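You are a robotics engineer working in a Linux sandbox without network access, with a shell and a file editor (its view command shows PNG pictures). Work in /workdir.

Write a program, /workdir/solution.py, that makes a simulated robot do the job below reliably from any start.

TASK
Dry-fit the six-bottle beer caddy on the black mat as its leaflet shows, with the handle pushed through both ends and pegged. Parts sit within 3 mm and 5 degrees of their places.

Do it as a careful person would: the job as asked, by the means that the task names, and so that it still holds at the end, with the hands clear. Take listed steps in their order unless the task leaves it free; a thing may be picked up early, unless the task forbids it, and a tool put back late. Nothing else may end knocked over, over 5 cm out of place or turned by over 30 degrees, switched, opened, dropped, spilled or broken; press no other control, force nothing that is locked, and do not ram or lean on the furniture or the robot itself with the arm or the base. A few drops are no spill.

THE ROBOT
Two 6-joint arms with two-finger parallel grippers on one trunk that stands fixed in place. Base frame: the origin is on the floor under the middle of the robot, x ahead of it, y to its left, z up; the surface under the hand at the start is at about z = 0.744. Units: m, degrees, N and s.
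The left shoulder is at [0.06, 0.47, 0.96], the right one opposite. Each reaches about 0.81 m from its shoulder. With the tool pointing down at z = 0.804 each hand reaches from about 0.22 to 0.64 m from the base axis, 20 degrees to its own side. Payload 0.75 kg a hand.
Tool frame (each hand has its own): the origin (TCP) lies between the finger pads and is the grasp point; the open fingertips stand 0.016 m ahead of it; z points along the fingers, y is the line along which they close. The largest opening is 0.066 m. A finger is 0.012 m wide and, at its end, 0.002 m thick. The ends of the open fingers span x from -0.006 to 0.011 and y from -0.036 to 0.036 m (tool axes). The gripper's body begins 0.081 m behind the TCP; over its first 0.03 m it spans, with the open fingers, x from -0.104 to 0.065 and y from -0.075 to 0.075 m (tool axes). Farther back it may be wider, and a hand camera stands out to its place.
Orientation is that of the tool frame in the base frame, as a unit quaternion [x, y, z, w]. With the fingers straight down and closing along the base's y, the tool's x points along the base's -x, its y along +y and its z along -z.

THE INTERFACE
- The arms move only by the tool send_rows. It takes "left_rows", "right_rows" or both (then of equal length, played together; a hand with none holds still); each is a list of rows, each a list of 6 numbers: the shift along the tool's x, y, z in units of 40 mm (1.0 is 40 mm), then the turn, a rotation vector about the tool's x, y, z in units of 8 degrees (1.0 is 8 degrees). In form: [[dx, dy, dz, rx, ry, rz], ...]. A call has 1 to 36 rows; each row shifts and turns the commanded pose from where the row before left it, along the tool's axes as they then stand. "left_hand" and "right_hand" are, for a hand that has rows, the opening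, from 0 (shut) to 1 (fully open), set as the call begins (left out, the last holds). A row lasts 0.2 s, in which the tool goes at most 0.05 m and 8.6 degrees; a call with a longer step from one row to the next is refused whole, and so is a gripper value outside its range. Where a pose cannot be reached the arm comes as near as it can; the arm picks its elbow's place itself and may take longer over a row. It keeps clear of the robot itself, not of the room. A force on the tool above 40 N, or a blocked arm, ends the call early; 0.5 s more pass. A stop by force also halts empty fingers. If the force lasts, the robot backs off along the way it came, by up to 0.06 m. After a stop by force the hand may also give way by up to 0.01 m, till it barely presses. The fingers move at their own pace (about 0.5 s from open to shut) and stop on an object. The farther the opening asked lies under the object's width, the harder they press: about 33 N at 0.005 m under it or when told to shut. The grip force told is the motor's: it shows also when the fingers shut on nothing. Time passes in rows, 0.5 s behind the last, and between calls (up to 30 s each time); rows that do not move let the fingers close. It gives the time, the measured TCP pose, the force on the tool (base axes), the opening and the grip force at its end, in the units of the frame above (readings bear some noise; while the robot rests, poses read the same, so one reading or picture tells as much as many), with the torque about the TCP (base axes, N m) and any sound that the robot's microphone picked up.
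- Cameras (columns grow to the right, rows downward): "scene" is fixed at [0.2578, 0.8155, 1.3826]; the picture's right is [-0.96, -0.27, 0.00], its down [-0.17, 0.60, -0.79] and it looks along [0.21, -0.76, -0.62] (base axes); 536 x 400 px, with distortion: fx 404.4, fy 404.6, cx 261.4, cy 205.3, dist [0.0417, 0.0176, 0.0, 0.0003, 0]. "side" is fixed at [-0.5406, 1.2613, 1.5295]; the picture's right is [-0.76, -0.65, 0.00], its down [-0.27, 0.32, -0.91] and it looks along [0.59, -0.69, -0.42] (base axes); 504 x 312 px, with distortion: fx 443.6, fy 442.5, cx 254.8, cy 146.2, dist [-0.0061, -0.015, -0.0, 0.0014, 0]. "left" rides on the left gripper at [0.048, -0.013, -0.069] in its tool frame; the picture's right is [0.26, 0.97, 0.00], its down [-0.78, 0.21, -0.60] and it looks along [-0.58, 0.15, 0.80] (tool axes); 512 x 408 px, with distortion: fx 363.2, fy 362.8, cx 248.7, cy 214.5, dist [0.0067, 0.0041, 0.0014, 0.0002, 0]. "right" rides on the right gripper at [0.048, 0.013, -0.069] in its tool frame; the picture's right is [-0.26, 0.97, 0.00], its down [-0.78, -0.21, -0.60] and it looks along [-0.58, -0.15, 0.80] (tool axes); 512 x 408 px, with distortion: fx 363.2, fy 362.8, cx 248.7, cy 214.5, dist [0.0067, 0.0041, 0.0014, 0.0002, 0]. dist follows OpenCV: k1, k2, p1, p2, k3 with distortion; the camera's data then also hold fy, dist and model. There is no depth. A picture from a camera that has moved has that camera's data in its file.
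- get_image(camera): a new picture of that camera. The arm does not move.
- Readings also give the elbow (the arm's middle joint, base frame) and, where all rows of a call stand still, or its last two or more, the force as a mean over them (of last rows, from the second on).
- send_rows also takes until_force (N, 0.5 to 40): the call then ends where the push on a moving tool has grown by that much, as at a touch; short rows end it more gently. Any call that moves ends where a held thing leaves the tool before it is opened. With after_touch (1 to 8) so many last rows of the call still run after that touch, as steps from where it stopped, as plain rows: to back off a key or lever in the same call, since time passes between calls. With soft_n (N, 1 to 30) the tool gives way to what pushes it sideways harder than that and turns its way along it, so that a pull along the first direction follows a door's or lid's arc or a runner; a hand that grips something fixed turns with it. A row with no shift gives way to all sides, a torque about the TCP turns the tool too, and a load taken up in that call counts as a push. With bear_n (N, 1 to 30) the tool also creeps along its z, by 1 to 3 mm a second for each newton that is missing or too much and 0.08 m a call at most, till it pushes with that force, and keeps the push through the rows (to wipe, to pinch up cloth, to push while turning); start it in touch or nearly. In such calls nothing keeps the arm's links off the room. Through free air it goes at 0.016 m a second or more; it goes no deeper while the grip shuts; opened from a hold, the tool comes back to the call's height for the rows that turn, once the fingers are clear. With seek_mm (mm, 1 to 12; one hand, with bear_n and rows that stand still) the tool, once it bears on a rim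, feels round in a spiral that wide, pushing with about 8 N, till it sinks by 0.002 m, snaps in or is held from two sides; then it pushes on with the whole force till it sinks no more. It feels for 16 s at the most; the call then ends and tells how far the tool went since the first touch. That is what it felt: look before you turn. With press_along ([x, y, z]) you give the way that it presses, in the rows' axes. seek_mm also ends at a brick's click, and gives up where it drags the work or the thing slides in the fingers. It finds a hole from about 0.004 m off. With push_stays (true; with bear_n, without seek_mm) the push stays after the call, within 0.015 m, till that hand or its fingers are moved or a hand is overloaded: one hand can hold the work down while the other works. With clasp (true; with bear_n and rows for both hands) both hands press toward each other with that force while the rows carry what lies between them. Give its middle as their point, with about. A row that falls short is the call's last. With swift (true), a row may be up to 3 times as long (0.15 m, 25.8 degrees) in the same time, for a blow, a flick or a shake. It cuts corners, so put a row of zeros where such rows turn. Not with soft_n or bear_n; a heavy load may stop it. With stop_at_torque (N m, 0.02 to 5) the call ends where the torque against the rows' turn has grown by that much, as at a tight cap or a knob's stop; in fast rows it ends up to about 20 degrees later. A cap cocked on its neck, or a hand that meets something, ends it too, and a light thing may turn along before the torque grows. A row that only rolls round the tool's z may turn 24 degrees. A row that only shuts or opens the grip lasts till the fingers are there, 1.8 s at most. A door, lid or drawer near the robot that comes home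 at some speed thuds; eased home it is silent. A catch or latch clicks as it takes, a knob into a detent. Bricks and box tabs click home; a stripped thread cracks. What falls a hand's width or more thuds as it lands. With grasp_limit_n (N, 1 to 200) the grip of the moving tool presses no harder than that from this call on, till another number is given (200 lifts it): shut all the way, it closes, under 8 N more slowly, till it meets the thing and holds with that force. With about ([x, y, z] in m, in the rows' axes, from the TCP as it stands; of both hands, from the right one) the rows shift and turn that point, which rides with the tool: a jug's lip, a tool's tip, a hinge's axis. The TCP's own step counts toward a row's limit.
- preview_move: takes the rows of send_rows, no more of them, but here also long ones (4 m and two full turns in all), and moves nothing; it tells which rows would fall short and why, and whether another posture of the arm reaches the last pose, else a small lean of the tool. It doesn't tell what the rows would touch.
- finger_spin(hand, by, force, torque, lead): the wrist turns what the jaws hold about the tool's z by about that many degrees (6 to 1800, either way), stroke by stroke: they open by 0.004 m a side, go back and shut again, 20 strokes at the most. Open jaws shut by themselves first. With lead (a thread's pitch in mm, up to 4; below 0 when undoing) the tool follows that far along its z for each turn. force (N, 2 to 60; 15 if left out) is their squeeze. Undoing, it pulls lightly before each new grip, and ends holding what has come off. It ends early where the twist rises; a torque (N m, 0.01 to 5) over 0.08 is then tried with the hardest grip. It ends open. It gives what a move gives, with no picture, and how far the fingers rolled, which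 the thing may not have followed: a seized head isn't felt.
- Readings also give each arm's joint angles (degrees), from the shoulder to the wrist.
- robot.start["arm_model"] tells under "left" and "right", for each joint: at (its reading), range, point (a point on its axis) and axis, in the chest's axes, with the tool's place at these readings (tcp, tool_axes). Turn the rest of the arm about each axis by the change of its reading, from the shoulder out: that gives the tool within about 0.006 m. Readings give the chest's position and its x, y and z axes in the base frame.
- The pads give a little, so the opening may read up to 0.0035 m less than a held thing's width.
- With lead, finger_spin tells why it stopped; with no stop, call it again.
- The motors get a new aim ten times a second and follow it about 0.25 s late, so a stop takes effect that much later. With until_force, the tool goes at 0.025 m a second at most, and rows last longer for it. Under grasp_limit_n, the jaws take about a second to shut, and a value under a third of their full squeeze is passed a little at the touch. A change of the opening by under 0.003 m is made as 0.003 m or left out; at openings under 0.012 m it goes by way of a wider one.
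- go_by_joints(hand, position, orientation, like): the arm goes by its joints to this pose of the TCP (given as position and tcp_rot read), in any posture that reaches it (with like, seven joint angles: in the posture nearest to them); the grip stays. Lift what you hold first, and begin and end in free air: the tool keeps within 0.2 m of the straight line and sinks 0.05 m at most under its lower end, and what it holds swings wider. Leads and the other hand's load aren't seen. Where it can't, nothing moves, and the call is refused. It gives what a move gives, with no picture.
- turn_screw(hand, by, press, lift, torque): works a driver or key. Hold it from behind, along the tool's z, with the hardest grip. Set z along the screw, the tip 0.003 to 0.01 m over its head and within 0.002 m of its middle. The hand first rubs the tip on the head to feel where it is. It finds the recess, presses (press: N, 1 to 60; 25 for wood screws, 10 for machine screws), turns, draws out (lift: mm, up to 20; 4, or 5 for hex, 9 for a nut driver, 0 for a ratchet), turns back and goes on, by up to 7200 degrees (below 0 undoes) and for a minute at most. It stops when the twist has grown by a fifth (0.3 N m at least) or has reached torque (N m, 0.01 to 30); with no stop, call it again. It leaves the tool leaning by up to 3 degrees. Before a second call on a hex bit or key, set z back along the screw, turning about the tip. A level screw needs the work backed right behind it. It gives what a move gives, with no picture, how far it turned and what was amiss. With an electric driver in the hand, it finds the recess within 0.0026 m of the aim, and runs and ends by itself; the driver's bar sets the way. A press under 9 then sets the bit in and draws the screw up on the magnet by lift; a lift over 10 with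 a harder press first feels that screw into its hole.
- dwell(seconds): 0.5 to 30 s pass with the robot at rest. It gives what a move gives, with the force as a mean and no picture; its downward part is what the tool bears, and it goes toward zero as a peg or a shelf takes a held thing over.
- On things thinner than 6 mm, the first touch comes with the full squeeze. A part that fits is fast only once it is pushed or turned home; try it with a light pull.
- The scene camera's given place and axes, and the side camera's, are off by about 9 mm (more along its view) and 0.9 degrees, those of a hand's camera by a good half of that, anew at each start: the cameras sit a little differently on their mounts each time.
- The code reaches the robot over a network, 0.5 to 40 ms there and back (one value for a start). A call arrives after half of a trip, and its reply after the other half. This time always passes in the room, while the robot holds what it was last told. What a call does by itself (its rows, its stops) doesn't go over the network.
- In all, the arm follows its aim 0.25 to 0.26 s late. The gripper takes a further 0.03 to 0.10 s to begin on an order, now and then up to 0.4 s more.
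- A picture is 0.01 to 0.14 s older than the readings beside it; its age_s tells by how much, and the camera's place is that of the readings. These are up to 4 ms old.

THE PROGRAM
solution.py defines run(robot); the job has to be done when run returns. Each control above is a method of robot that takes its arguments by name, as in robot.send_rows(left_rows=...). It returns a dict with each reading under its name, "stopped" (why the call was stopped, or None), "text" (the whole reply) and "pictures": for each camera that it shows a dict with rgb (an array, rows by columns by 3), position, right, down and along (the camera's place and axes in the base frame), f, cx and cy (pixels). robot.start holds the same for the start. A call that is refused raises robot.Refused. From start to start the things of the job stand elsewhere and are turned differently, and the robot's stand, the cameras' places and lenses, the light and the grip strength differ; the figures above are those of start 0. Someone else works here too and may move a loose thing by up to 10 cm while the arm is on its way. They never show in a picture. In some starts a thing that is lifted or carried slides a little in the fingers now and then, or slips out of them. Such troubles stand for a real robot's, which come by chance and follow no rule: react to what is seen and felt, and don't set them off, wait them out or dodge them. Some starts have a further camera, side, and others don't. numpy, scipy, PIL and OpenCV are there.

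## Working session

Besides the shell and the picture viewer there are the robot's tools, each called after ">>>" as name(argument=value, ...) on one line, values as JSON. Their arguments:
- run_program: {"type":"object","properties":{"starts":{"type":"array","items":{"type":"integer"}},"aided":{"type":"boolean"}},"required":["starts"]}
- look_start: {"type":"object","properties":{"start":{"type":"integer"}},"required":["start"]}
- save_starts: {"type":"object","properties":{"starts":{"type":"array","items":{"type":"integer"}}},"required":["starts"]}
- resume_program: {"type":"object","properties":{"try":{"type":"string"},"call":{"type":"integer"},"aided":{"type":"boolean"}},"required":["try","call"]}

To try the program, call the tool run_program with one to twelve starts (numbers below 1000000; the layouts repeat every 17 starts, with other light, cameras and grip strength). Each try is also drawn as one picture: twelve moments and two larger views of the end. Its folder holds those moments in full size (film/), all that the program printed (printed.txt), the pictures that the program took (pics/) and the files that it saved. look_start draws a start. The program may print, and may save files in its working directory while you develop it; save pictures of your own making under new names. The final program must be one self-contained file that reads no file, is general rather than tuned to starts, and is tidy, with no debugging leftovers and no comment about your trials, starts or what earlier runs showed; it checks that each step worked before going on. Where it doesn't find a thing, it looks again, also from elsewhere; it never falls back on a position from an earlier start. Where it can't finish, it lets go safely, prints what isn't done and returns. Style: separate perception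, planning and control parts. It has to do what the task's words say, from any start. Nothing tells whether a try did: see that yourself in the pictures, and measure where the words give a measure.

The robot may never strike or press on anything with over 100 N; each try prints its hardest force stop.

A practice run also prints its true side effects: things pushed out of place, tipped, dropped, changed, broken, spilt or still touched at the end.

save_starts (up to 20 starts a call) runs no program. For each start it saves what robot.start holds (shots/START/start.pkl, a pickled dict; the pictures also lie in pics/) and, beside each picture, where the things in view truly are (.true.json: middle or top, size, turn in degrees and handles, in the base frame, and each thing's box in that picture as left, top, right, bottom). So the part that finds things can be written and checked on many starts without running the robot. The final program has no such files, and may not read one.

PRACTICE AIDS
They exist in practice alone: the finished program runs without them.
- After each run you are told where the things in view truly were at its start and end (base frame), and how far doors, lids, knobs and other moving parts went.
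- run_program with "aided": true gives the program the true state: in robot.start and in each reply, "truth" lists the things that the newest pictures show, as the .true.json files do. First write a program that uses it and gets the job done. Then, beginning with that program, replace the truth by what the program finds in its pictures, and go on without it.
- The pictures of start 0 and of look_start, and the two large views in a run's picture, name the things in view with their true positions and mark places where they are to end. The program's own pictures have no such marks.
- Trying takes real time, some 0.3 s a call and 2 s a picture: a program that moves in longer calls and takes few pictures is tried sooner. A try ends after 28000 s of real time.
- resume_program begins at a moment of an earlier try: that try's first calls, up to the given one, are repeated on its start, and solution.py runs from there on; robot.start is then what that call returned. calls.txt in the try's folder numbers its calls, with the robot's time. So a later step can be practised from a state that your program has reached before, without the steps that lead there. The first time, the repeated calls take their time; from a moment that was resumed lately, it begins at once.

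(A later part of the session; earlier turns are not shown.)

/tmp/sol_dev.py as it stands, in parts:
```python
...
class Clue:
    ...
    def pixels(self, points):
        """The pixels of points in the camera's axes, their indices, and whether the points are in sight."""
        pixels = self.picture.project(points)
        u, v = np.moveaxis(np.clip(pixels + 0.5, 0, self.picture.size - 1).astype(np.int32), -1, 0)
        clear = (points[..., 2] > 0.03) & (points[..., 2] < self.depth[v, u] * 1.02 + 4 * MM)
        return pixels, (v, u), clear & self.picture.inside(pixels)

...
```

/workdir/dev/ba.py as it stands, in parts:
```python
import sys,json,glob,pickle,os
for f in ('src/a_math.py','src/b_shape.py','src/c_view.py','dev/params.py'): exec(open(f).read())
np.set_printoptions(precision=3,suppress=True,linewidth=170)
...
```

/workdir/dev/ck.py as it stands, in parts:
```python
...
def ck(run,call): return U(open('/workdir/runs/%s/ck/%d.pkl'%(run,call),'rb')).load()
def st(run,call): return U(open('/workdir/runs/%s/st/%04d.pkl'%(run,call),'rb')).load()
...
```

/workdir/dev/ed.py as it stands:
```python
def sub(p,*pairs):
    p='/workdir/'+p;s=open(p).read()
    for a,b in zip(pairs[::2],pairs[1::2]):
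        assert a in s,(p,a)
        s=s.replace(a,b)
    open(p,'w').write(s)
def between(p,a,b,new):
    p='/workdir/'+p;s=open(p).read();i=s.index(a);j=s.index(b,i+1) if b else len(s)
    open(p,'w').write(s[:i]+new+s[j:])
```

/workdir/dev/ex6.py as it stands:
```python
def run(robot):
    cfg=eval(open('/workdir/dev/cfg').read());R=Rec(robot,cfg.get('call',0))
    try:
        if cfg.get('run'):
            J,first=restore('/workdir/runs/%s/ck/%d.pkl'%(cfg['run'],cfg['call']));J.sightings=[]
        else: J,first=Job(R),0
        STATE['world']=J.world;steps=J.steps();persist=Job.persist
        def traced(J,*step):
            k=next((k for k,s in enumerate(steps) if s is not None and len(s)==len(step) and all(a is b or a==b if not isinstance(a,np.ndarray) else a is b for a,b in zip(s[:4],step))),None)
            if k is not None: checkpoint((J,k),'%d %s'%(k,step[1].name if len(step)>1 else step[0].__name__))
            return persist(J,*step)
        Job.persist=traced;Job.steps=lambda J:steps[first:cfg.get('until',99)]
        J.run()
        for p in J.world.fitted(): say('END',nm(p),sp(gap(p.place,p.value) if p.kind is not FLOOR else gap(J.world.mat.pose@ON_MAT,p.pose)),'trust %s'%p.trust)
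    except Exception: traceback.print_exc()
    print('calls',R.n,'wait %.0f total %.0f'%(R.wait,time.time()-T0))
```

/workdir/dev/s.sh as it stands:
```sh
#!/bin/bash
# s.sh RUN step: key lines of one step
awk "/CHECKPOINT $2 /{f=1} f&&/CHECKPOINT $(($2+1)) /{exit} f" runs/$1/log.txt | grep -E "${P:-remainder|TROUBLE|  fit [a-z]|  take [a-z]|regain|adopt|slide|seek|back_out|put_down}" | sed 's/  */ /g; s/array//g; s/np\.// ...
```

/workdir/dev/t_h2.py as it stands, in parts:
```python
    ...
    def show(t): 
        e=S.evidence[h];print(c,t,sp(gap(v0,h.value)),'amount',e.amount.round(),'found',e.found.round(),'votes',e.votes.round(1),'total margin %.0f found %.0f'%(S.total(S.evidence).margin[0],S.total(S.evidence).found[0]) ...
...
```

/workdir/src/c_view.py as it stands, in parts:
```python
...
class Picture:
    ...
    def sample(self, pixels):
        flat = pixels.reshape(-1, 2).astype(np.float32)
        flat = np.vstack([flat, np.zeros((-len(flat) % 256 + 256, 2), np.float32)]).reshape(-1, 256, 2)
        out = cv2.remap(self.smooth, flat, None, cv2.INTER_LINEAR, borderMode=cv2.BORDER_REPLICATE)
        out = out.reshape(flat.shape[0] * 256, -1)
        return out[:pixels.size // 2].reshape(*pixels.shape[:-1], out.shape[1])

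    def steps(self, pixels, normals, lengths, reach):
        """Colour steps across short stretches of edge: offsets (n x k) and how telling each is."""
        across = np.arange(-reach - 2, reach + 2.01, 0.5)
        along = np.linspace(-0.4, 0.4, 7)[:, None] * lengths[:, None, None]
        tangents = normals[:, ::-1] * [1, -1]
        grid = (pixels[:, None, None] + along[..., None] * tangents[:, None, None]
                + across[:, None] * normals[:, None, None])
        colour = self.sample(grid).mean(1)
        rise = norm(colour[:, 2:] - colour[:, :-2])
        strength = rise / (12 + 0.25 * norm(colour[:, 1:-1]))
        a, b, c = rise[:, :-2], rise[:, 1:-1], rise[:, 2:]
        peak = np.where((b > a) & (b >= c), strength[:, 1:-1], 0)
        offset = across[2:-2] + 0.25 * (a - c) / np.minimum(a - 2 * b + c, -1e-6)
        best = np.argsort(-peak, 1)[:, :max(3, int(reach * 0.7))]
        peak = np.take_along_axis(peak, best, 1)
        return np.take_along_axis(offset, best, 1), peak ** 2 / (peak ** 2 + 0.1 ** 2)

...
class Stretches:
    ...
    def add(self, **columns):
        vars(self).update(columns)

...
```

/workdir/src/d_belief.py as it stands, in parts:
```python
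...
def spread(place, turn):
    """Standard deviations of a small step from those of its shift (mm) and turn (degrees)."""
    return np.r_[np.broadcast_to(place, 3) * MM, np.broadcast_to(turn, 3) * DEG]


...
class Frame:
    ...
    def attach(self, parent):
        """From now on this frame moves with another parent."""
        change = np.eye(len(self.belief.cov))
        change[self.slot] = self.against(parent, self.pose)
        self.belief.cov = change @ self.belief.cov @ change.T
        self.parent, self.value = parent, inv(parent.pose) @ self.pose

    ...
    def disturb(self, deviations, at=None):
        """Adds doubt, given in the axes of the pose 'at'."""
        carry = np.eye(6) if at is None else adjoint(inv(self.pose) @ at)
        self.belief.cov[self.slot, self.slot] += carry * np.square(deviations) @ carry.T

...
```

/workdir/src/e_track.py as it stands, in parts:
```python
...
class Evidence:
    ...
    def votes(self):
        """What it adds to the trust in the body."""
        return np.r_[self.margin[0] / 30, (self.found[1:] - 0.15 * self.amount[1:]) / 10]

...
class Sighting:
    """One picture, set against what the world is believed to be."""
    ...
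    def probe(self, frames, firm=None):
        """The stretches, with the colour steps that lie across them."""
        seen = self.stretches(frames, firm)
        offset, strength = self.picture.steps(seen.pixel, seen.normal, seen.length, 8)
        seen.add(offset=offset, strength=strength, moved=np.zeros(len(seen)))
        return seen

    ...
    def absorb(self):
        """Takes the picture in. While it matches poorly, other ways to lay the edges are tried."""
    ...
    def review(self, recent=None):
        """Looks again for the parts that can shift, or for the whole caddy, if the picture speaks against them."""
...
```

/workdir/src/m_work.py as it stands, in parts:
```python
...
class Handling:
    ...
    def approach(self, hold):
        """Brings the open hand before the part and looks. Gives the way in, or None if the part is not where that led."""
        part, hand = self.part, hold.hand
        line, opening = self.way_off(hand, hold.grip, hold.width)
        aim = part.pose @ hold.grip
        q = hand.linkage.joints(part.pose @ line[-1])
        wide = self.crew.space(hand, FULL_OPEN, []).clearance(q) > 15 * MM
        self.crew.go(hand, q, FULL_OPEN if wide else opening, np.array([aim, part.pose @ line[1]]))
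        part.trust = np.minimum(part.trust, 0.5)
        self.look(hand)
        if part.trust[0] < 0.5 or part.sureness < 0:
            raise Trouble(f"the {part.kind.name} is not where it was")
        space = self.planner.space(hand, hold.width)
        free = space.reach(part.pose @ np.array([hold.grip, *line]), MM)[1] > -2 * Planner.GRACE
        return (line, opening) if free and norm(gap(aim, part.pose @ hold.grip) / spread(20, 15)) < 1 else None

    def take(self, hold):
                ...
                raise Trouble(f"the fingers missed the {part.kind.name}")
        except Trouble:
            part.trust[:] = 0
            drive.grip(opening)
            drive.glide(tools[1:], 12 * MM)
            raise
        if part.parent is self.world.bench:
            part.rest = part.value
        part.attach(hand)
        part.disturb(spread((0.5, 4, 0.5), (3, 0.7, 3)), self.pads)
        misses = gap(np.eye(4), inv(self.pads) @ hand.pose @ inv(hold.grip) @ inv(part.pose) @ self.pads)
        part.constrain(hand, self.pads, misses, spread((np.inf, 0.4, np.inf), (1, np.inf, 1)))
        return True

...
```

```bash
cd /workdir; cat dev/ck.py; python3 - <<'E'
exec(open('dev/ed.py').read())
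sub('src/c_view.py','''    def steps(self, pixels, normals, lengths, reach):''','''    def burnt(self, pixels, normals):
        """Marks stretches of edge with pure white on both sides, where no step can show."""
        return self.sample(pixels[:, None] + np.array([[-2], [2]]) * normals[:, None]).min((1, 2), initial=255) > 238

    def steps(self, pixels, normals, lengths, reach):''')
sub('src/e_track.py','''        seen.add(offset=offset, strength=strength, moved=np.zeros(len(seen)))
''','''        seen.add(offset=offset, strength=strength, moved=np.zeros(len(seen)),
                 plainness=seen.plainness * np.where(self.picture.burnt(seen.pixel, seen.normal), 0.2, 1))
''')
E
python3 build.py dev/trace.py dev/ex6.py
cat > dev/t_x.py <<'E'
import sys
exec(open('/workdir/dev/ck.py').read())
run=sys.argv[1]
for call in map(int,sys.argv[3:]):
    w,name,pic,recent=st(run,call)
    s=Sighting(w,name,pic);s.absorb();s.review(recent)
    for b,e in s.evidence.items():
        if b.kind and sys.argv[2] in b.kind.name and e.amount[0]>50: print(call,name,b.kind.name,e.amount.round(),e.support.round(2),e.votes.round(1),b in s.refound)
E
python3 dev/t_x.py 064_start221 panel 79 85 90 96 101 106 110 116 121
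```

```text
exec(open('/workdir/dev/lib.py').read())
class U(pickle.Unpickler):
    def persistent_load(s,k):
        if isinstance(k,dict): return Picture(dict(k,rgb=cv2.imdecode(np.frombuffer(k['rgb'],np.uint8),1)))
        return None if k=='rec' else eval(k,globals())
    def find_class(s,m,n):
        if n.split('.')[0] in globals() and not m.startswith(('numpy','scipy')): return eval(n,globals())
        return super().find_class(m,n)
def ck(run,call): return U(open('/workdir/runs/%s/ck/%d.pkl'%(run,call),'rb')).load()
def st(run,call): return U(open('/workdir/runs/%s/st/%04d.pkl'%(run,call),'rb')).load()
def sp(v): return (np.asarray(v)/spread(1,1)).round(1)
3667 lines
79 right end panel [1601.   47. 1392.  162.] [0.51 0.55 0.56 0.04] [13.9  1.9 57.5 -1.8] False
85 left end panel [1709.   85. 1604.   19.] [0.55 0.31 0.57 0.1 ] [17.2  1.3 67.5 -0.1] False
90 left end panel [1349.   98. 1223.   27.] [0.65 0.44 0.67 0.3 ] [17.9  2.9 63.8  0.4] False
96 left end panel [1362.   93. 1244.   24.] [0.65 0.44 0.67 0.33] [18.2  2.7 65.1  0.4] False
101 left end panel [1355.   94. 1237.   24.] [0.63 0.16 0.68 0.1 ] [17.3  0.1 65.4 -0.1] False
106 left end panel [243. 170.  31.  43.] [0.44 0.41 0.57 0.47] [1.5 4.4 1.3 1.3] False
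106 left end panel [1414.  103. 1281.   30.] [0.6  0.22 0.64 0.25] [16.4  0.7 62.3  0.3] False
110 left end panel [559. 411.  90.  58.] [0.54 0.54 0.61 0.43] [ 5.4 15.9  4.1  1.6] False
110 left end panel [1382.   86. 1286.   10.] [ 0.4  -0.02  0.43 -0.03] [ 6.9 -1.5 36.2 -0.2] False
116 left end panel [656. 459. 121.  76.] [0.49 0.52 0.52 0.31] [ 5.3 16.8  4.4  1.2] False
116 left end panel [1260.   99. 1147.   13.] [0.6  0.13 0.65 0.15] [14.9 -0.2 57.4 -0. ] True
121 left end panel [659. 456. 120.  83.] [0.5  0.53 0.52 0.34] [ 5.5 17.2  4.5  1.5] False
121 left end panel [1319.   87. 1221.   12.] [ 0.47  0.05  0.51 -0.06] [ 9.8 -0.9 43.8 -0.2] False
```

```bash
cd /workdir; sed -n 120,363p src/d_belief.py
```

```text
    def constrain(self, other, at, misses, deviations):
        """Takes in that this frame has to move by the misses against another, where the deviation is finite."""
        known = np.isfinite(deviations)
        self.belief.measure(self.against(other, at)[known], np.asarray(misses)[known], deviations[known])


class Body(Frame):
    """A solid in the scene. A part also has a kind."""

    rest = None  # its pose on the bench in its rack, or when it was last taken up
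    bored = 0.0  # for the handle: how far pictures have borne out which of its faces have the bores

    def __init__(self, belief, parent, value, deviations, shape, kind=None):
        super().__init__(belief, parent, value, deviations)
        self.shape, self.kind = shape, kind
        self.lost = self.sought = False
        self.trust = np.zeros(2)  # how far pictures have lately borne out its pose, and its place along its length; 1 is enough
        self.place = None  # where it belongs, in the floor's axes, once it is fitted

    @property
    def root(self):
        """The frame with which this one stands or moves."""
        if self.kind is FLOOR or isinstance(self.parent, Hand):
            return self
        return self.parent

    @property
    def boxes(self):
        return self.shape.boxes.at(self.pose)

    @property
    def may_slide(self):
        return self.kind is HANDLE or (self.place is None and self.shape.radius > 0.1)

    @property
    def sureness(self):
        return self.trust.min() if self.may_slide else self.trust[0]

    @property
    def rolled(self):
        """Whether pictures show the bores on the other two faces."""
        return self.bored < -0.5

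    def confine(self):
        """The joints keep a fitted part near its place."""
        off = local(self.place, self.value[:3, 3])
        off = off * [self.kind not in SLIDING, 1, off[2] < 0]
        self.value = moved(self.value, self.place[:3, :3] @ (np.clip(off, -1.8 * MM, 1.8 * MM) - off))

    def play(self):
        """How a part may have shifted unseen, and the pose in whose axes that is told."""
        if isinstance(self.parent, Hand):
            return spread((6, 0.7, 6), (1.3, 6, 1.3)), self.parent.pose @ frame(place=PAD)
        if self.place is not None and self.kind is not FLOOR:
            return spread((5 if self.kind in SLIDING else 1.5, 1, 3), (7 if self.kind is LONG else 2.5, 1, 0.7)), self.pose
        along, lean = 8 if self.kind is FLOOR else max(200 * self.shape.radius, 8), 3 if self.kind in BOARDS else 0.3
        return spread((along, 8, 0.5), (lean, 0.3, 4)), frame(rz(heading(self.pose)), self.pose[:3, 3])


class Hand(Frame):
    """A tool frame. Its value is a wobble on top of the joints' readings, offsets and give under load."""

    WOBBLE, PLAY = spread(0.7, 0.12), np.array([0.12, 0.15, 0.15, 0.25, 0.25, 0.25]) * DEG

    class Joints:
        def __init__(self, belief, linkage):
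            self.belief, self.linkage, self.value = belief, linkage, np.zeros(18)
            self.slot = belief.add(self, np.r_[np.array([0.8, 1.0, 1.2, 2, 2, 2]) * DEG, Hand.PLAY,
                                               np.array([0, 0.1, 0.15, 0.5, 0.5, 0.5]) * DEG])
            self.read = np.zeros(6)

        def correct(self, step):
            self.value = self.value + step

        def mix(self, read):
            return np.hstack([np.eye(6), np.eye(6), np.diag(self.linkage.loads(read))])

        def true(self, read):
            return read + self.mix(read) @ self.value

        def state(self):
            key = (self.read.tobytes(), self.value.tobytes())
            if getattr(self, "key", None) != key:
                q = self.true(self.read)
                self.key, self.known = key, (q, self.linkage.tool(q), self.linkage.screws(q) @ self.mix(self.read))
            return self.known

        @property
        def pose(self):
            return self.state()[1]

        def motion(self):
            out = np.zeros((6, len(self.belief.cov)))
            out[:, self.slot] = self.state()[2]
            return out

    def __init__(self, belief, name):
        self.name, self.linkage = name, Linkage(name)
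        super().__init__(belief, Hand.Joints(belief, self.linkage), np.eye(4), self.WOBBLE)
        self.opening = FULL_OPEN

    @property
    def q(self):
        """The joint angles that the arm truly has."""
        return self.parent.state()[0]

    def reading_for(self, q):
        """What the joints read when the tool is truly where the angles q put it."""
        q = self.linkage.joints(self.linkage.tool(q) @ inv(self.value))
        return q - (self.parent.true(q) - q)

    def follow(self, reply):
        """Takes in a reading; the tool's pose tells the joint angles more finely than they are given."""
        read = np.delete(reply[self.name + "_joint angles"], 2) * DEG
        tool = self.linkage.tool(read)
        told = frame(Rotation.from_quat(reply[self.name + "_tcp_rot"]).as_matrix(), reply[self.name + "_position"])
        rows = np.vstack([adjoint(inv(tool)) @ self.linkage.screws(read) / spread(0.06, 0.035)[:, None], np.eye(6) / (0.03 * DEG)])
        read = read + np.linalg.lstsq(rows, np.r_[gap(tool, told) / spread(0.06, 0.035), np.zeros(6)], rcond=None)[0]
        self.opening = max(reply[self.name + "_gripper_width"], 0)
        self.move(read)

    def move(self, read):
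        """The farther the arm moves, the less its old wobble tells."""
        kept = np.exp(-max(norm(read - self.parent.read) - 0.15 * DEG, 0) / 0.6)
        self.parent.read = read
        play = np.arange(6, 12) + self.parent.slot.start
        index, cov = np.r_[play, self.slot], self.belief.cov
        cov[index] *= kept
        cov[:, index] *= kept
        cov[index, index] += (1 - kept ** 2) * np.r_[self.PLAY, self.WOBBLE] ** 2
        self.parent.value[6:12] *= kept
        self.value = blend(np.eye(4), self.value, kept)

    def boxes(self):
        return Boxes.join([self.linkage.hand(self.opening).at(self.pose), self.linkage.links(self.q)])

    def fingers(self):
        return [(shape, self.pose @ shift(y=side * self.opening / 2)) for side, shape in FINGERS.items()]


class Camera(Frame):
    def __init__(self, belief, parent, value):
        super().__init__(belief, parent, value, spread((6, 6, 10), 0.7) if parent is None else spread((3, 3, 8), 0.55))
        self.lens = Lens(belief)


class World:
    """The robot, the bench and the parts, as far as they are known."""

    def __init__(self, start):
        self.belief = Belief()
        self.hands = {name: Hand(self.belief, name) for name in HANDS}
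        self.follow(start)
        self.cameras, self.pictures = {}, {name: Picture(data) for name, data in start["pictures"].items()}
        for name, picture in self.pictures.items():
            hand = self.hands.get(name)
            self.cameras[name] = Camera(self.belief, hand, inv(hand.pose) @ picture.told if hand else picture.told)
        self.bench, self.bodies, self.searching = None, [], False

    def follow(self, reply):
        for hand in self.hands.values():
            hand.follow(reply)

    def furnish(self, bench):
        """Expects the racks, and the parts in them, on a bench at about this pose."""
        self.bench = Frame(self.belief, None, bench, spread((10, 10, 3), (0.15, 0.15, 1)))
        self.mat = Body(self.belief, self.bench, shift(x=0.7 * MM), spread((0.7, 0.7, 0.2), (0.02, 0.02, 0.2)), MAT)
        self.bodies = [Body(self.belief, self.bench, np.eye(4), spread((1, 1, 0.3), 0.05), shape) for shape in RACKS]
        self.bodies.append(self.mat)
        for kind, pose, play in RACKED:
            part = Body(self.belief, self.bench, pose, spread(0.3, 0.2), kind.shape, kind)
            part.disturb(spread((*play[:2], 0), (0, 0, play[2])))
            part.rest = pose if kind in BOARDS else None
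            self.bodies.append(part)
        for _ in PEG.places:
            self.bodies.append(Body(self.belief, self.bench, np.eye(4), spread(1, 1), PEG.shape, PEG))
            self.bodies[-1].lost = True
        self.floor = self.parts(FLOOR)[0]
        self.floor.place = np.eye(4)

    def parts(self, kind=None):
        return [body for body in self.bodies if body.kind and kind in (None, body.kind)]

    def fitted(self, kind=None):
        return [part for part in self.parts(kind) if part.place is not None]

    def loose(self, kind=None):
        return [part for part in self.parts(kind) if part.place is None and part.parent is self.bench]

    def vacant(self, kind):
        return [place for place in kind.places if not any(part.place is place for part in self.parts(kind))]

    def misfit(self, part, place, point=(0, 0, 0)):
        """The step from a place to a part, taken at a point of the part, and the twin of the part that is nearest."""
        errors = inv(self.floor.pose @ place) @ part.pose @ part.kind.twins
        nearest = np.argmin(norm(rotvec(errors)))
        return np.r_[apply(errors[nearest], point) - point, rotvec(errors[nearest])], part.kind.twins[nearest]

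    def adopt(self, part, place):
        """Counts a part as fitted if it sits in a place, and otherwise as loose. The joints hold it along and across."""
        step, twin = self.misfit(part, place)
        along, lean, pitch = {HANDLE: (3.5, 10, 2.5), PEG: (20, 10, 10), LONG: (5, 16, 2.5)}.get(part.kind, (5, 10, 2.5))
        sits = not part.lost and np.all(np.abs(step) < spread((along, 3.5, 2.8), (lean, pitch, 10)))
        if part.place is not None and not sits:
            part.trust[:] = 0
        part.attach(self.floor if sits else self.bench)
        part.place = place if sits else None
        if sits:
            part.relabel(twin)
        return sits

    def lose(self, part):
        part.attach(self.bench)
        part.lost, part.place, part.trust[:], part.bored = True, np.eye(4) if part is self.floor else None, 0, 0.0

    def present(self):
        return [body for body in self.bodies if not body.lost]

    def family(self, body):
        return [each for each in self.present() if body in (each, each.parent)]

    def held(self, hand):
        return next((body for body in self.bodies if body.parent is hand), None)

    def other(self, hand):
        return next(each for each in self.hands.values() if each is not hand)

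    def idle(self):
        return [hand for hand in self.hands.values() if not self.held(hand)]

    def possible(self, part, leeway):
        """Whether a part can be where it is thought to be: between the pads, or not sunk into its joints or other things."""
        if part is self.floor:
            return True
        if isinstance(part.parent, Hand):
            return part.boxes.clearance(PADS.at(part.parent.pose), leeway) < leeway
        if part.place is not None:
            return part.value[2, 3] > part.place[2, 3] - 2.8 * MM
        others = [each.boxes for each in self.present() if each is not part]
        return part.shape.core.at(part.pose).clearance(Boxes.join([TABLE.at(self.bench.pose), *others]), 0) > -leeway

    def slack(self, body):
        """How much room a body is given beyond its outline."""
        return 4 * MM if body.kind is PEG and body.parent is self.bench else 0.0
```

```bash
cd /workdir; sed -n 140,403p src/m_work.py
```

```text
    def thrust(self, poses, ahead):
        """Goes through poses, but never aims far ahead of the part, so that a jam builds up little force."""
        for pose in poses:
            before = np.inf
            while (distance := norm(gap(self.part.pose, pose)[:3])) > ahead:
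                if before - distance < 4 * MM:
                    return
                self.move([blend(self.part.pose, pose, ahead / distance)], 6 * MM, free=False)
                before = distance
            self.move([pose], 6 * MM, free=False)

    def withdraw(self, poses):
        """Draws the part back through poses. If it sticks, it is left where it is, to be taken anew."""
        self.thrust(poses, Fitting.ahead)
        self.jostle()
        caddy = Boxes.join([part.boxes for part in self.world.fitted()])
        if norm(gap(self.part.pose, poses[-1])[:3]) > 12 * MM and self.part.boxes.clearance(caddy, 3 * MM) < 2 * MM:
            self.abandon()
            raise Trouble(f"the {self.part.kind.name} has stuck")

    def abandon(self):
        self.crew.drives[self.part.parent].relax()
        self.release()

    def swivel(self):
        """A part that is held lightly while it is in a joint turns between the pads as the joint leads it."""
        if self.planner.begun:
            fitting = self.planner.fittings[0]
            support, point = fitting.mates[0]
            joint = fitting.seat() @ frame(place=point)
            self.part.disturb(spread((1, 0.2, 0.3), (0.3, 1.5, 1.5)), frame(self.part.pose[:3, :3], self.pads[:3, 3]))
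            misses = np.r_[local(self.part.pose, joint[:3, 3]) + 0.4 * MM * EZ, np.zeros(3)]
            self.part.constrain(support, joint, misses, spread((np.inf, 0.6, 0.6), np.inf))

    def question(self, fitting, stage):
        support, point = fitting.mates[stage.mate]
        at, ignored = fitting.seat(stage.mate) @ frame(place=point), np.full(3, np.inf)
        return Question(self.world, self.part, (support, at, np.r_[stage.tolerance[:3], ignored]),
                        (self.world.floor, at, np.r_[ignored, stage.tolerance[3:]]))

    def watch(self, fitting, stage, used):
        """Brings the idle hand's camera to where it will see the start of a stage best, out of the part's way."""
        hand, grip = self.part.parent, inv(self.part.value)
        room = self.crew.sweep(hand, np.array([hand.pose, *fitting.outline() @ grip]))
        with supposing(self.world, hand, hand.linkage.joints(fitting.seat(stage.mate) @ stage.path[0] @ grip)):
            q = self.crew.post(self.world.other(hand), self.question(fitting, stage), room, used)
        self.crew.stand(self.world.other(hand), q)

    def sight(self, fitting, stage):
        """Looks, if need be from several sides, until the part and the caddy are both plainly seen."""
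        part, watcher, used = self.part, self.world.other(self.part.parent), []
        part.trust[:] = 0
        for _ in range(4):
            self.watch(fitting, stage, used)
            sighting = self.look(watcher)
            if min(sighting.evidence[part].support[0], sighting.total(self.world.family(self.world.floor)).support[0]) > 0.3:
                for eye in (watcher, part.parent):
                    if part.sureness < 1:
                        self.look(eye)
                if part.sureness >= 1:
                    return
            used.append(sighting.camera.pose[:3, 3])
            part.disturb(self.SLIDE * 3, self.pads)
        raise Trouble(f"the {part.kind.name} or the caddy is not seen where it should be")

    def line_up(self, fitting, stage):
        """Brings the part to the start of a stage, as exactly as that needs."""
        hand, watcher = self.part.parent, self.world.other(self.part.parent)
        self.sight(fitting, stage)
        if self.part.rolled:
            raise Trouble("the handle's bores face sideways")
        if not np.isfinite(self.planner.present_cost([fitting], np.eye(4)[None], 3 * Planner.GRACE)[0]):
            raise Trouble(f"the {self.part.kind.name} has shifted too far in the fingers")
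        if norm(fitting.sockets()[0] - fitting.mates[0][1]) > fitting.leeway:
            raise Trouble(f"the {fitting.mates[0][0].kind.name} has shifted")
        self.move([fitting.seat(stage.mate) @ stage.path[0]], 8 * MM)
        for eye in (watcher, hand):
            if self.question(fitting, stage).doubt() > 1:
                self.look(eye)
        if self.part.sureness < 1 or self.question(fitting, stage).doubt() > 1.7:
            with suppress(NoWay):
                self.watch(fitting, stage, [self.world.cameras[watcher.name].pose[:3, 3]])
            self.look(watcher)
        for again in (True, True, False):
            at, before = self.question(fitting, stage).terms[0][1], hand.pose
            self.crew.drives[hand].settle(fitting.seat(stage.mate) @ stage.path[0] @ inv(self.part.value), at, stage.tolerance * 1.2)
            self.swivel()
            if not again or norm(apply(hand.pose @ inv(before), at[:3, 3]) - at[:3, 3]) < 1.5 * MM:
                return
            self.look(watcher)

    def remainder(self, fitting, stage):
        """Looks how far the part has stayed short of the end of a stage, and gives that and the step aside that is missing."""
        self.part.disturb(self.SLIDE, self.pads)
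        self.jostle()
        sighting = self.look(self.world.other(self.part.parent))
        if sighting.total(self.world.family(self.world.floor)).support[0] < 0.15:
            raise Trouble("the caddy has been pushed out of place")
        joints = np.array([point for _, point in fitting.mates])
        points = np.clip(local(stage.path[-1], joints), self.part.shape.low, self.part.shape.high)
        misses = apply(stage.path[-1], points) - local(fitting.seat(stage.mate), apply(self.part.pose, points))
        return np.max(misses @ stage.way), max(misses - np.outer(misses @ stage.way, stage.way), key=norm)

    def stroke(self, fitting, stage):
        """Moves the part along a stage's path, and presses on where the joint guides it. Tells whether it got there."""
        guided, drive = stage.tolerance is None, self.crew.drives[self.part.parent]
        if guided:
            self.thrust(fitting.seat(stage.mate) @ np.array(stage.path[1:]), fitting.ahead)
        else:
            self.move(fitting.seat(stage.mate) @ moved(np.array(stage.path[1:]), self.allowance), 2 * MM, free=False)
        short, aside = self.remainder(fitting, stage)
        for limit in np.array([14, 9, 5] * guided) * MM:
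            if stage.slack < abs(short) < limit and norm(aside) < stage.play:
                push = fitting.seat(stage.mate)[:3, :3] @ stage.way * np.clip(short, -5 * MM, 5 * MM)
                drive.send([moved(drive.aim, push * share) for share in (0.5, 1, 1)])
                short, aside = self.remainder(fitting, stage)
        there = short < max(stage.slack, 2 * MM) and norm(aside) < 1.5 * stage.play
        strayed = not (there or guided or self.allowance.any()) and norm(aside) > 2.5 * MM
        self.allowance = strayed * unit(aside) * min(norm(aside) / 2, 2 * MM)
        return there

    def jostle(self):
        """Allows for what a touch may have done to the caddy."""
        self.world.floor.disturb(spread((0.3, 0.3, 0), (0, 0, 0.15)))
        leans = {PANEL: 0.7, LONG: 0.3 if self.world.fitted(SHORT) else 2}
        for part in self.world.fitted():
            if part is not self.world.floor:
                part.disturb(spread((2.5 if part.kind in SLIDING else 0.1, 0.1, 0.1), (leans.get(part.kind, 0.3), 0.05, 0.05)))
                if part is not self.part:
                    part.confine()

    def tip_up(self, hand, seat, width):
        """Leads a leaning part upright between the loosened fingers, until it stays so."""
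        part, drive, beyond = self.part, self.crew.drives[hand], 0.0
        point = local(part.pose, apply(hand.pose, PAD)) * [1, 0, 1]
        for _ in range(8):
            lean = local(seat, apply(part.pose, point))[1]
            if abs(lean) < 1.8 * MM:
                return
            beyond -= np.sign(lean) * 2 * MM
            drive.grip(width + 7 * MM)
            drive.glide([moved(hand.pose, apply(seat, point + beyond * EY) - apply(hand.pose, PAD))], 3 * MM)
            drive.grip(width + 22 * MM)
            part.reset(seat, spread(0.5, (7, 0.3, 0.4)))
            self.look(self.world.other(hand))

    def drag(self, hand, target):
        """Takes the floor by one end and brings that end to where it is in the target pose."""
        floor, drive = self.part, self.crew.drives[hand]
        holds = self.planner.holds(hand, self.planner.options(hand, floor.pose[None]))
        if not holds:
            return
        hold = min(holds.values(), key=lambda each: each.cost)
        end = apply(hold.grip, PAD)
        if norm((apply(floor.pose, end) - apply(target, end))[:2]) < 1.5 * MM:
            return
        if not self.take(hold):
            return
        along = np.sign(end[0]) * (apply(target, end) - apply(floor.pose, end * [-1.05, 1, 1]))
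        turn = about(apply(floor.pose, end), rz(np.arctan2(along[1], along[0]) - heading(floor.pose)))
        height, tool = floor.pose[2, 3], moved(turn @ hand.pose, (apply(target, end) - apply(floor.pose, end)) * [1, 1, 0])
        try:
            drive.glide([moved(hand.pose, 5 * MM * EZ), moved(tool, 5 * MM * EZ)], 2 * MM, free=False)
            for _ in range(3):
                miss = (tool[:3, 3] - hand.pose[:3, 3]) * [1, 1, 0]
                if norm(miss) > 0.8 * MM:
                    drive.send([moved(drive.aim, miss * share) for share in (0.5, 1, 1)])
            drive.glide([tool], 2 * MM, free=False)
            drive.relax()
        finally:
            floor.attach(self.world.bench)
            floor.reset(frame(rz(heading(floor.pose)), (*floor.pose[:2, 3], height)), spread((2, 2, 0.3), (0.1, 0.1, 1)))
            self.leave(hand, hold.width)
        self.crew.ask(hand, Question(self.world, floor, (self.world.mat, floor.pose, spread(1, 0.3))))

    def attempt(self, fitting, numbers, wiggle):
        """Lines the part up for some stages and goes through them, or else back to their start."""
        self.line_up(fitting, fitting.stages(wiggle)[numbers[0]])
        stages = [fitting.stages(wiggle)[number] for number in numbers]
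        for done, stage in enumerate(stages):
            if not self.stroke(fitting, stage):
                starts = [fitting.seat(each.mate) @ each.path[0] for each in stages[done::-1]]
                self.withdraw([*starts[:-1], moved(starts[-1], -4 * MM * fitting.seat()[:3, :3] @ stage.way)])
                return False
        return True

    def insert(self, fitting):
        stages = fitting.stages(0)
        starts = [number for number, stage in enumerate(stages) if stage.tolerance is not None]
        for numbers in map(range, starts, starts[1:] + [len(stages)]):
            if not any(self.attempt(fitting, numbers, wiggle) for wiggle in (2, 2.5, 3, 3.5)):
                raise Trouble(f"the {self.part.kind.name} does not go in")

    def back_out(self, fitting):
        for _ in range(3):
            with suppress(Trouble):
                return self.withdraw(fitting.way_to(self.part.pose)[0][-2::-1]) if self.held else None
        if self.held:
            self.abandon()

    def leave_seated(self, hold):
        part, fitting = self.part, hold.fitting
        part.attach(self.world.floor)
        part.place, part.trust[:] = fitting.place, 0
        try:
            if part.kind is LONG:
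                self.tip_up(hold.hand, fitting.seat(), hold.width)
            self.leave(hold.hand, hold.width)
        finally:
            self.see_seated(fitting, self.world.other(hold.hand))

    def see_seated(self, fitting, watcher):
        """Looks whether the part has slid home or has stuck where it was let go."""
        part, last = self.part, self.part.value
        self.jostle()
        seat = inv(self.world.floor.pose) @ fitting.seat()
        seat = seat @ shift(x=local(seat, last[:3, 3])[0] * (part.kind in SLIDING))
        for value in (seat, last):
            part.reset(self.world.floor.pose @ value, spread((1.5 if part.kind in SLIDING else 0.5, 0.5, 0.5), (1.5, 0.3, 0.4)))
            if not self.look(watcher).evidence[part].against:
                return
            part.trust[:] = 0
        part.reset(self.world.floor.pose @ seat, spread((1, 1, 2), 1.5))

    def fit(self, hold):
        part, fitting = self.part, hold.fitting
        part.relabel(inv(hold.twin))
        outline = fitting.outline()
        if fitting.begun:
            self.move(outline[:1], 6 * MM, free=False)
        else:
            self.carry(outline[0], outline[1::2])
        try:
            self.insert(fitting)
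        except Trouble:
            if not fitting.begun:
                self.back_out(fitting)
            elif part.rolled and self.held:
                self.abandon()
            raise
        if fitting.halfway:
            self.release()
            self.look(self.world.other(hold.hand))
        else:
            self.leave_seated(hold)

    def run(self, fittings, place):
        for _ in range(14):
            if self.part.rolled:
                self.part.relabel(ROLL)
                self.part.bored *= -1
            holds = self.planner.plan(fittings(self.world, place))
            if self.part.parent is not holds[0].hand:
                self.pick(holds[0])
            elif len(holds) > 1:
                self.hand_over(*holds)
            elif holds[0].fitting:
                self.fit(holds[0])
            else:
                self.lay_down(holds[0].pose)
            if self.part.place is not None:
                return
        raise NoWay(f"no good grip was found on the {self.part.kind.name}")
```

```bash
cd /workdir; cat src/n_job.py; cat src/l_crew.py
```

```text
# ---------------------------------------------------------------- control: the whole job

def first_look(robot):
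    """Finds the bench; if the first pictures do not show it, from higher up."""
    start = robot.start
    for _ in range(4):
        support, world, sightings = first_sight(start)
        if support > 0.42:
            return world, sightings
        rows = [[0, 0, -0.4, 0, 0, 0.5]] * 2 + [[0] * 6]
        start = robot.send_rows(left_rows=rows, right_rows=rows)
        start["pictures"] = {name: robot.get_image(camera=name)["pictures"][name] for name in robot.start["pictures"]}
    raise Trouble("the kit was not found")


class Job:
    """Follows the leaflet, and mends what goes wrong on the way."""

    TRIES = 14
    ASKEW = 3.7 * DEG  # the turn of the floor on the mat that brings the far slots within reach

    def __init__(self, robot):
        self.world, self.sightings = first_look(robot)
        self.crew = Crew(robot, self.world)

    def persist(self, step, *arguments):
        upset = False
        for _ in range(self.TRIES):
            try:
                if upset:
                    self.recover()
                return step(*arguments)
            except Exception as trouble:  # whatever has gone wrong, the hands must not be left holding something
                print("Trouble:", trouble)
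                upset = not isinstance(trouble, NoWay)
        raise Trouble("too many tries have failed")

    def recover(self):
        """Opens the fingers that hold nothing, and looks at the caddy and at what is held."""
        for hand, drive in self.crew.drives.items():
            if drive.shut and not self.world.held(hand):
                drive.grip(hand.opening + SPARE)
        self.world.floor.disturb(spread((1, 1, 0), (0, 0, 0.5)))
        for hand in self.world.hands.values():
            part = self.world.held(hand)
            if part:
                part.disturb(Handling.SLIDE * 3, hand.pose @ frame(place=PAD))
                self.crew.look(hand.name, part)
        for hand in self.world.idle():
            question = Question(self.world, self.world.floor, (self.world.mat, self.world.floor.pose, spread(2, 0.7)))
            if question.doubt() > 2:
                self.crew.ask(hand, question)

    def take_stock(self, parts):
        sightings, self.sightings = self.sightings, []
        Search(self.crew, sightings).run(parts)

    def survey(self):
        for sighting in self.sightings:
            if sighting.name in HANDS:
                sighting.review()
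        self.take_stock(self.world.parts())

    def set_floor(self):
        world = self.world
        side = 1 if world.bench.pose[1, 3] > 0.04 else -1
        for _ in range(4):
            self.take_stock([world.floor])
            if world.floor.lost:
                raise Trouble("the floor was not found")
            target = world.mat.pose @ shift(x=-MM) @ frame(rz(side * self.ASKEW)) @ ON_MAT
            if world.floor.pose[:3, 0] @ target[:3, 0] < 0:
                world.floor.relabel(FLOOR.twins[1])
            ends = np.outer([1, -1], [0.125, 0, 0])
            misses = norm((apply(world.floor.pose, ends) - apply(target, ends))[:, :2])
            if misses.max() < 1.8 * MM:
                return
            for hand, miss in zip(("right", "left"), misses):
                if miss > 1.5 * MM:
                    Handling(self.crew, world.floor).drag(world.hands[hand], target)

    def begun(self, kind, place):
        """The part that is in a place already, or in a hand."""
        return next((part for part in self.world.parts(kind) if isinstance(part.parent, Hand) or part.place is place), None)

    def choose(self, kind, failed):
        """The part to take next: first one that is in the way, and rather not one that has others on it or has failed."""
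        def cost(part):
            others = Boxes.join([TABLE, *[each.boxes for each in self.world.loose() if each is not part and not each.lost]])
            buried = part.shape.boxes.at(moved(part.pose, 25 * MM * EZ)).clearance(others, 0) < 0
            in_the_way = part.boxes.clearance(CADDY.at(self.world.floor.pose), 0) < 0
            return not in_the_way, failed.count(part) + 1.5 * buried

        parts = [part for part in self.world.loose(kind) if not part.lost]
        if not parts:
            raise Trouble(f"no {kind.name} was found")
        return min(parts, key=cost)

    def fill(self, kind, fittings, place, failed):
        world = self.world
        if kind is PEG:
            self.fill(HANDLE, handle_fittings, *HANDLE.places, [])
        if not self.begun(kind, place):
            self.take_stock([part for part in world.loose() if not (part.lost and part.sought and part.kind is not kind)])
            for part in world.loose(kind):
                world.adopt(part, place)
        part = self.begun(kind, place) or self.choose(kind, failed)
        if part.place is None:
            for hand in world.hands.values():
                if world.held(hand) not in (None, part):
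                    self.crew.rest(hand)
            handling = Handling(self.crew, part)
            try:
                handling.run(fittings, place)
            except NoWay:
                failed.append(part)
                part.trust[:] = 0
                if failed.count(part) % 3 == 0 and isinstance(part.parent, Hand):
                    handling.put_down()
                raise
        Search(self.crew).check(part)
        if not world.adopt(part, place):
            raise Trouble(f"the {kind.name} does not sit in its place")

    def inspect(self, handle):
        """Looks at the caddy from both ends, and tells how far the handle lies from the middle."""
        Handling(self.crew, handle).jostle()
        for hand in self.world.idle():
            ends = handle.pose @ frame(place=np.outer([1, -1], MORTISE * MM * EX))
            end = min(ends, key=lambda each: norm(each[:3, 3] - hand.linkage.shoulder))
            self.crew.ask(hand, Question(self.world, handle, (self.world.floor, end, spread((0.3, 1, 1), np.inf))))
        return abs(self.world.misfit(handle, *HANDLE.places)[0][0])

    def centre(self):
        """The pegs leave the handle some play; it is set in the middle of that."""
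        handle = self.world.parts(HANDLE)[0]
        for again in (True, True, False):
            if handle.place is None:
                Handling(self.crew, handle).run(handle_fittings, *HANDLE.places)
            if self.inspect(handle) < 1.3 * MM or not again:
                return
            handle.attach(self.world.bench)
            handle.place = None

    def let_go(self):
        for hand in self.world.hands.values():
            if self.world.held(hand):
                Handling(self.crew, self.world.held(hand)).put_down()
        for hand in self.world.hands.values():
            self.crew.rest(hand)

    def steps(self):
        return [(self.survey,), (self.set_floor,),
                *[(self.fill, kind, fittings, kind.places[k], []) for kind, fittings, numbers in STEPS for k in numbers],
                (self.centre,)]

    def report(self):
        faults = [f"one {part.kind.name} is not fitted" for part in self.world.parts() if part.place is None]
        for part in self.world.fitted():
            distance, angle = norm(self.world.misfit(part, part.place, part.shape.middle)[0].reshape(2, 3))
            if distance > 3 * MM or angle > 5 * DEG + np.pi / len(part.kind.twins) * (part.kind is PEG):
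                faults.append(f"one {part.kind.name} sits {distance / MM:.1f} mm and {angle / DEG:.1f} degrees off")
        print("Not done: " + "; ".join(faults) if faults else "The caddy is assembled.")

    def run(self):
        try:
            for step in self.steps():
                self.persist(*step)
        except Trouble as trouble:
            print("Giving up:", trouble)
        with suppress(Trouble):
            self.persist(self.let_go)
        self.report()


def run(robot):
    try:
        job = Job(robot)
    except Trouble as trouble:
        print("Nothing is done:", trouble)
    else:
        job.run()


# ---------------------------------------------------------------- control: both arms and the cameras

class Crew:
    """Takes pictures and moves the arms, keeping each out of the other's way."""

    RESTS = np.array([20, -22, 108, 0, 80, 20]) * DEG

    def __init__(self, robot, world):
        self.robot, self.world = robot, world
        self.drives = {hand: Drive(robot, world, hand) for hand in world.hands.values()}

    def look(self, name, recent=None):
        sighting = Sighting(self.world, name, Picture(self.robot.get_image(camera=name)["pictures"][name]))
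        sighting.absorb()
        if name in HANDS:
            sighting.review(recent)
        return sighting

    def space(self, hand, opening=None, others=None):
        part = self.world.held(hand)
        return Space(self.world, hand, opening, part and (part, part.value), others=others)

    def sweep(self, hand, tools, opening=None):
        """The room that an arm and its load take in some tool poses."""
        part = self.world.held(hand)
        return ([Space.arm_of(hand, q, opening) for q in hand.linkage.joints(tools)]
                + ([part.shape.boxes.at(tool @ part.value).grown(8 * MM) for tool in tools] if part else []))

    def rest(self, hand):
        if norm(hand.q - self.RESTS) > 0.1:
            space = self.space(hand)
            self.drives[hand].travel(space, space.route(hand.q, self.RESTS))

    def go(self, hand, q, opening=None, further=()):
        """Brings an arm to joint angles. The other, if it is idle, first makes room for that and for further tool poses."""
        other = self.world.other(hand)
        room = self.sweep(hand, np.array([hand.linkage.tool(q), *further]), opening)
        if not self.world.held(other) and Space.arm_of(other).clearance(Boxes.join(room), 0.02) < 0.01:
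            self.rest(other)
        space = self.space(hand, opening and max(opening, hand.opening))
        try:
            corners = space.explore(hand.q, q, space.SAFE, 150)
        except NoWay:
            if not self.world.held(other):
                self.rest(other)
            space = self.space(hand, opening and max(opening, hand.opening))
            corners = space.route(hand.q, q)
        self.drives[hand].travel(space, corners, opening)

    def watching_opening(self, watcher):
        return watcher.opening if self.world.held(watcher) else FULL_OPEN

    def post(self, watcher, question, others=(), used=()):
        """The posture from which an arm answers a question best, clear of further boxes."""
        opening, watcher.opening = watcher.opening, self.watching_opening(watcher)
        try:
            space = self.space(watcher, others=[Space.arm_of(self.world.other(watcher)), *others])
            return Lookout(self.world, watcher, used).best(space, question)[0]
        finally:
            watcher.opening = opening

    def stand(self, watcher, q):
        if norm(watcher.q - q) > DEG or watcher.opening < self.watching_opening(watcher) - 5 * MM:
            self.go(watcher, q, None if self.world.held(watcher) else FULL_OPEN)

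    def ask(self, watcher, question):
        self.stand(watcher, self.post(watcher, question))
        self.look(watcher.name, question.frame)

    def inspect(self, part, used=()):
        """Looks closely, with an idle hand, at where a part is thought to be."""
        at = part.pose @ frame(place=part.shape.middle)
        for watcher in sorted(self.world.idle(), key=lambda hand: norm(hand.linkage.shoulder - at[:3, 3])):
            with suppress(NoWay):
                with doubting(self.world, part):
                    q = self.post(watcher, Question(self.world, part, (part.parent, at, spread(1, np.inf))), used=used)
                self.stand(watcher, q)
                return self.look(watcher.name, part)
        raise NoWay(f"the {part.kind.name} cannot be looked at")


class Search:
    """Makes sure that the loose parts are where they are thought to be, and finds those that are not."""

    def __init__(self, crew, sightings=()):
        self.crew, self.world, self.sightings = crew, crew.world, list(sightings)

    def check(self, part):
        used = []
        while not part.lost and abs(part.sureness) < 1 and len(used) < 3:
            part.trust = np.maximum(part.trust, 0)
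            self.sightings.append(self.crew.inspect(part, used))
            used.append(self.world.cameras[self.sightings[-1].name].pose[:3, 3])
        if part.trust[0] < 1 or part.sureness < 0:
            self.world.lose(part)
        else:
            part.trust = np.maximum(part.trust, 1)

    def sweep(self, unseen):
        views = [(*Lookout(self.world, hand).widest(self.crew.space(hand, FULL_OPEN), unseen), hand) for hand in self.world.idle()]
        _, q, hand = max(views, key=lambda view: view[0])
        self.crew.stand(hand, q)
        return self.crew.look(hand.name)

    def confirm(self, part, pose, trust):
        """Supposes that a lost part is at a pose, and tells whether close looks bear that out."""
        part.reset(pose, spread(1.5, 3 if part.kind is PEG else 1))
        part.lost, part.trust[:] = False, (trust, 0)
        for place in self.world.vacant(part.kind):
            if part.may_slide and self.world.adopt(part, place):  # there the joints tell how it lies along its length
                break
        try:
            self.check(part)
        except NoWay:
            self.world.lose(part)
        if not self.world.possible(part, 5 * MM + self.world.slack(part)):
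            self.world.lose(part)
        return not part.lost

    def hunt(self, part):
        """Follows the best guess until two cameras from different sides bear it out. Tells whether the part is found."""
        if all(sighting.name in HANDS for sighting in self.sightings):
            self.sightings += [self.crew.look(name) for name in self.world.cameras if name not in HANDS]
        near, small = part.pose[:3, 3], part.kind is PEG
        unseen, struck, refuted, used, best = Unseen(self.world, near), 0, [], [], (0, 0, None)
        for _ in range(14):
            for sighting in self.sightings[struck:]:
                unseen.strike(sighting)
                sighting.picture.shed()
            struck = len(self.sightings)
            pose, score, witnesses, deniers = Finder(self.world, self.sightings, refuted, None if small else near).guess(part)
            sights = unit(np.reshape(witnesses, (-1, 3)) - pose[:3, 3])
            if norm(pose[:3, 3] - part.pose[:3, 3]) > 0.03:
                used = []
            if deniers < 2 and np.min(sights @ sights.T, initial=1) < np.cos(15 * DEG):
                if self.confirm(part, pose, small):
                    return True
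            elif deniers < 2 and score > 20 and len(used) < 3:
                best = max(best, (len(witnesses), score, pose), key=lambda guess: guess[:2])
                part.reset(pose, spread(3, 3))
                with suppress(NoWay):
                    self.sightings.append(self.crew.inspect(part, used + witnesses))
                    used.append(self.world.cameras[self.sightings[-1].name].pose[:3, 3])
                    continue
            refuted += [pose[:3, 3]] if score > 20 else []
            self.sightings.append(self.sweep(unseen))
        return best[0] > 0 and self.confirm(part, best[2], small)

    def seek(self, part):
        """A part that has slipped has most likely fallen into the lowest place under it, or back to where it rested."""
        last, rest, part.rest, middle = part.pose, part.rest, None, part.shape.middle
        seats = [self.world.floor.pose @ place for place in self.world.vacant(part.kind)]
        guesses = [seat for seat in seats if norm((apply(seat, middle) - apply(last, middle))[:2]) < 25 * MM][:1]
        guesses += [] if rest is None else [self.world.bench.pose @ rest]
        if not any(self.confirm(part, pose, 0) for pose in guesses):
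            part.reset(last, spread(3, 3))
            if not self.hunt(part):
                part.reset(last, spread(3, 3))
        part.sought = part.lost

    def run(self, parts):
        self.world.searching = True
        try:
            for part in parts:
                self.check(part)
            for part in sorted(parts, key=lambda each: -each.shape.radius):
                if part.lost:
                    self.seek(part)
        finally:
            self.world.searching = False
```

```bash
cd /workdir; python3 - <<'E'
exec(open('dev/ed.py').read())
sub('src/d_belief.py','''    bored = 0.0  #''','''    doubted = 0  # how often a hand has drawn back from it since it was last taken
    bored = 0.0  #''')
sub('src/m_work.py','''        if part.trust[0] < 0.5 or part.sureness < 0:
            raise''','''        if part.trust[0] < 0.5 or (part.sureness < 0 and part.doubted < 2):
            part.doubted += 1
            raise''','''        part.attach(hand)
        part.disturb(spread((0.5, 4''','''        part.attach(hand)
        part.doubted = 0
        part.disturb(spread((0.5, 4''')
E
grep -n CHECKPOINT runs/064_start216/printed.txt | cut -c1-80 | tr '\n' ';'; W=170 dev/s.sh 064_start216 12
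```

```text
 542 979 regain -> ('pale_slat3', False)
 542 980 remainder -> 6.5 of 7.5 astray 2.9 off [ 0.3 -2.1 5.4 0.4 -0.5 -0.3]
 545 984 adopt -> ('pale_slat3', True_, ([ 1. , 0.3, 0.1, 1.9, -0.2, -0.2]))
```

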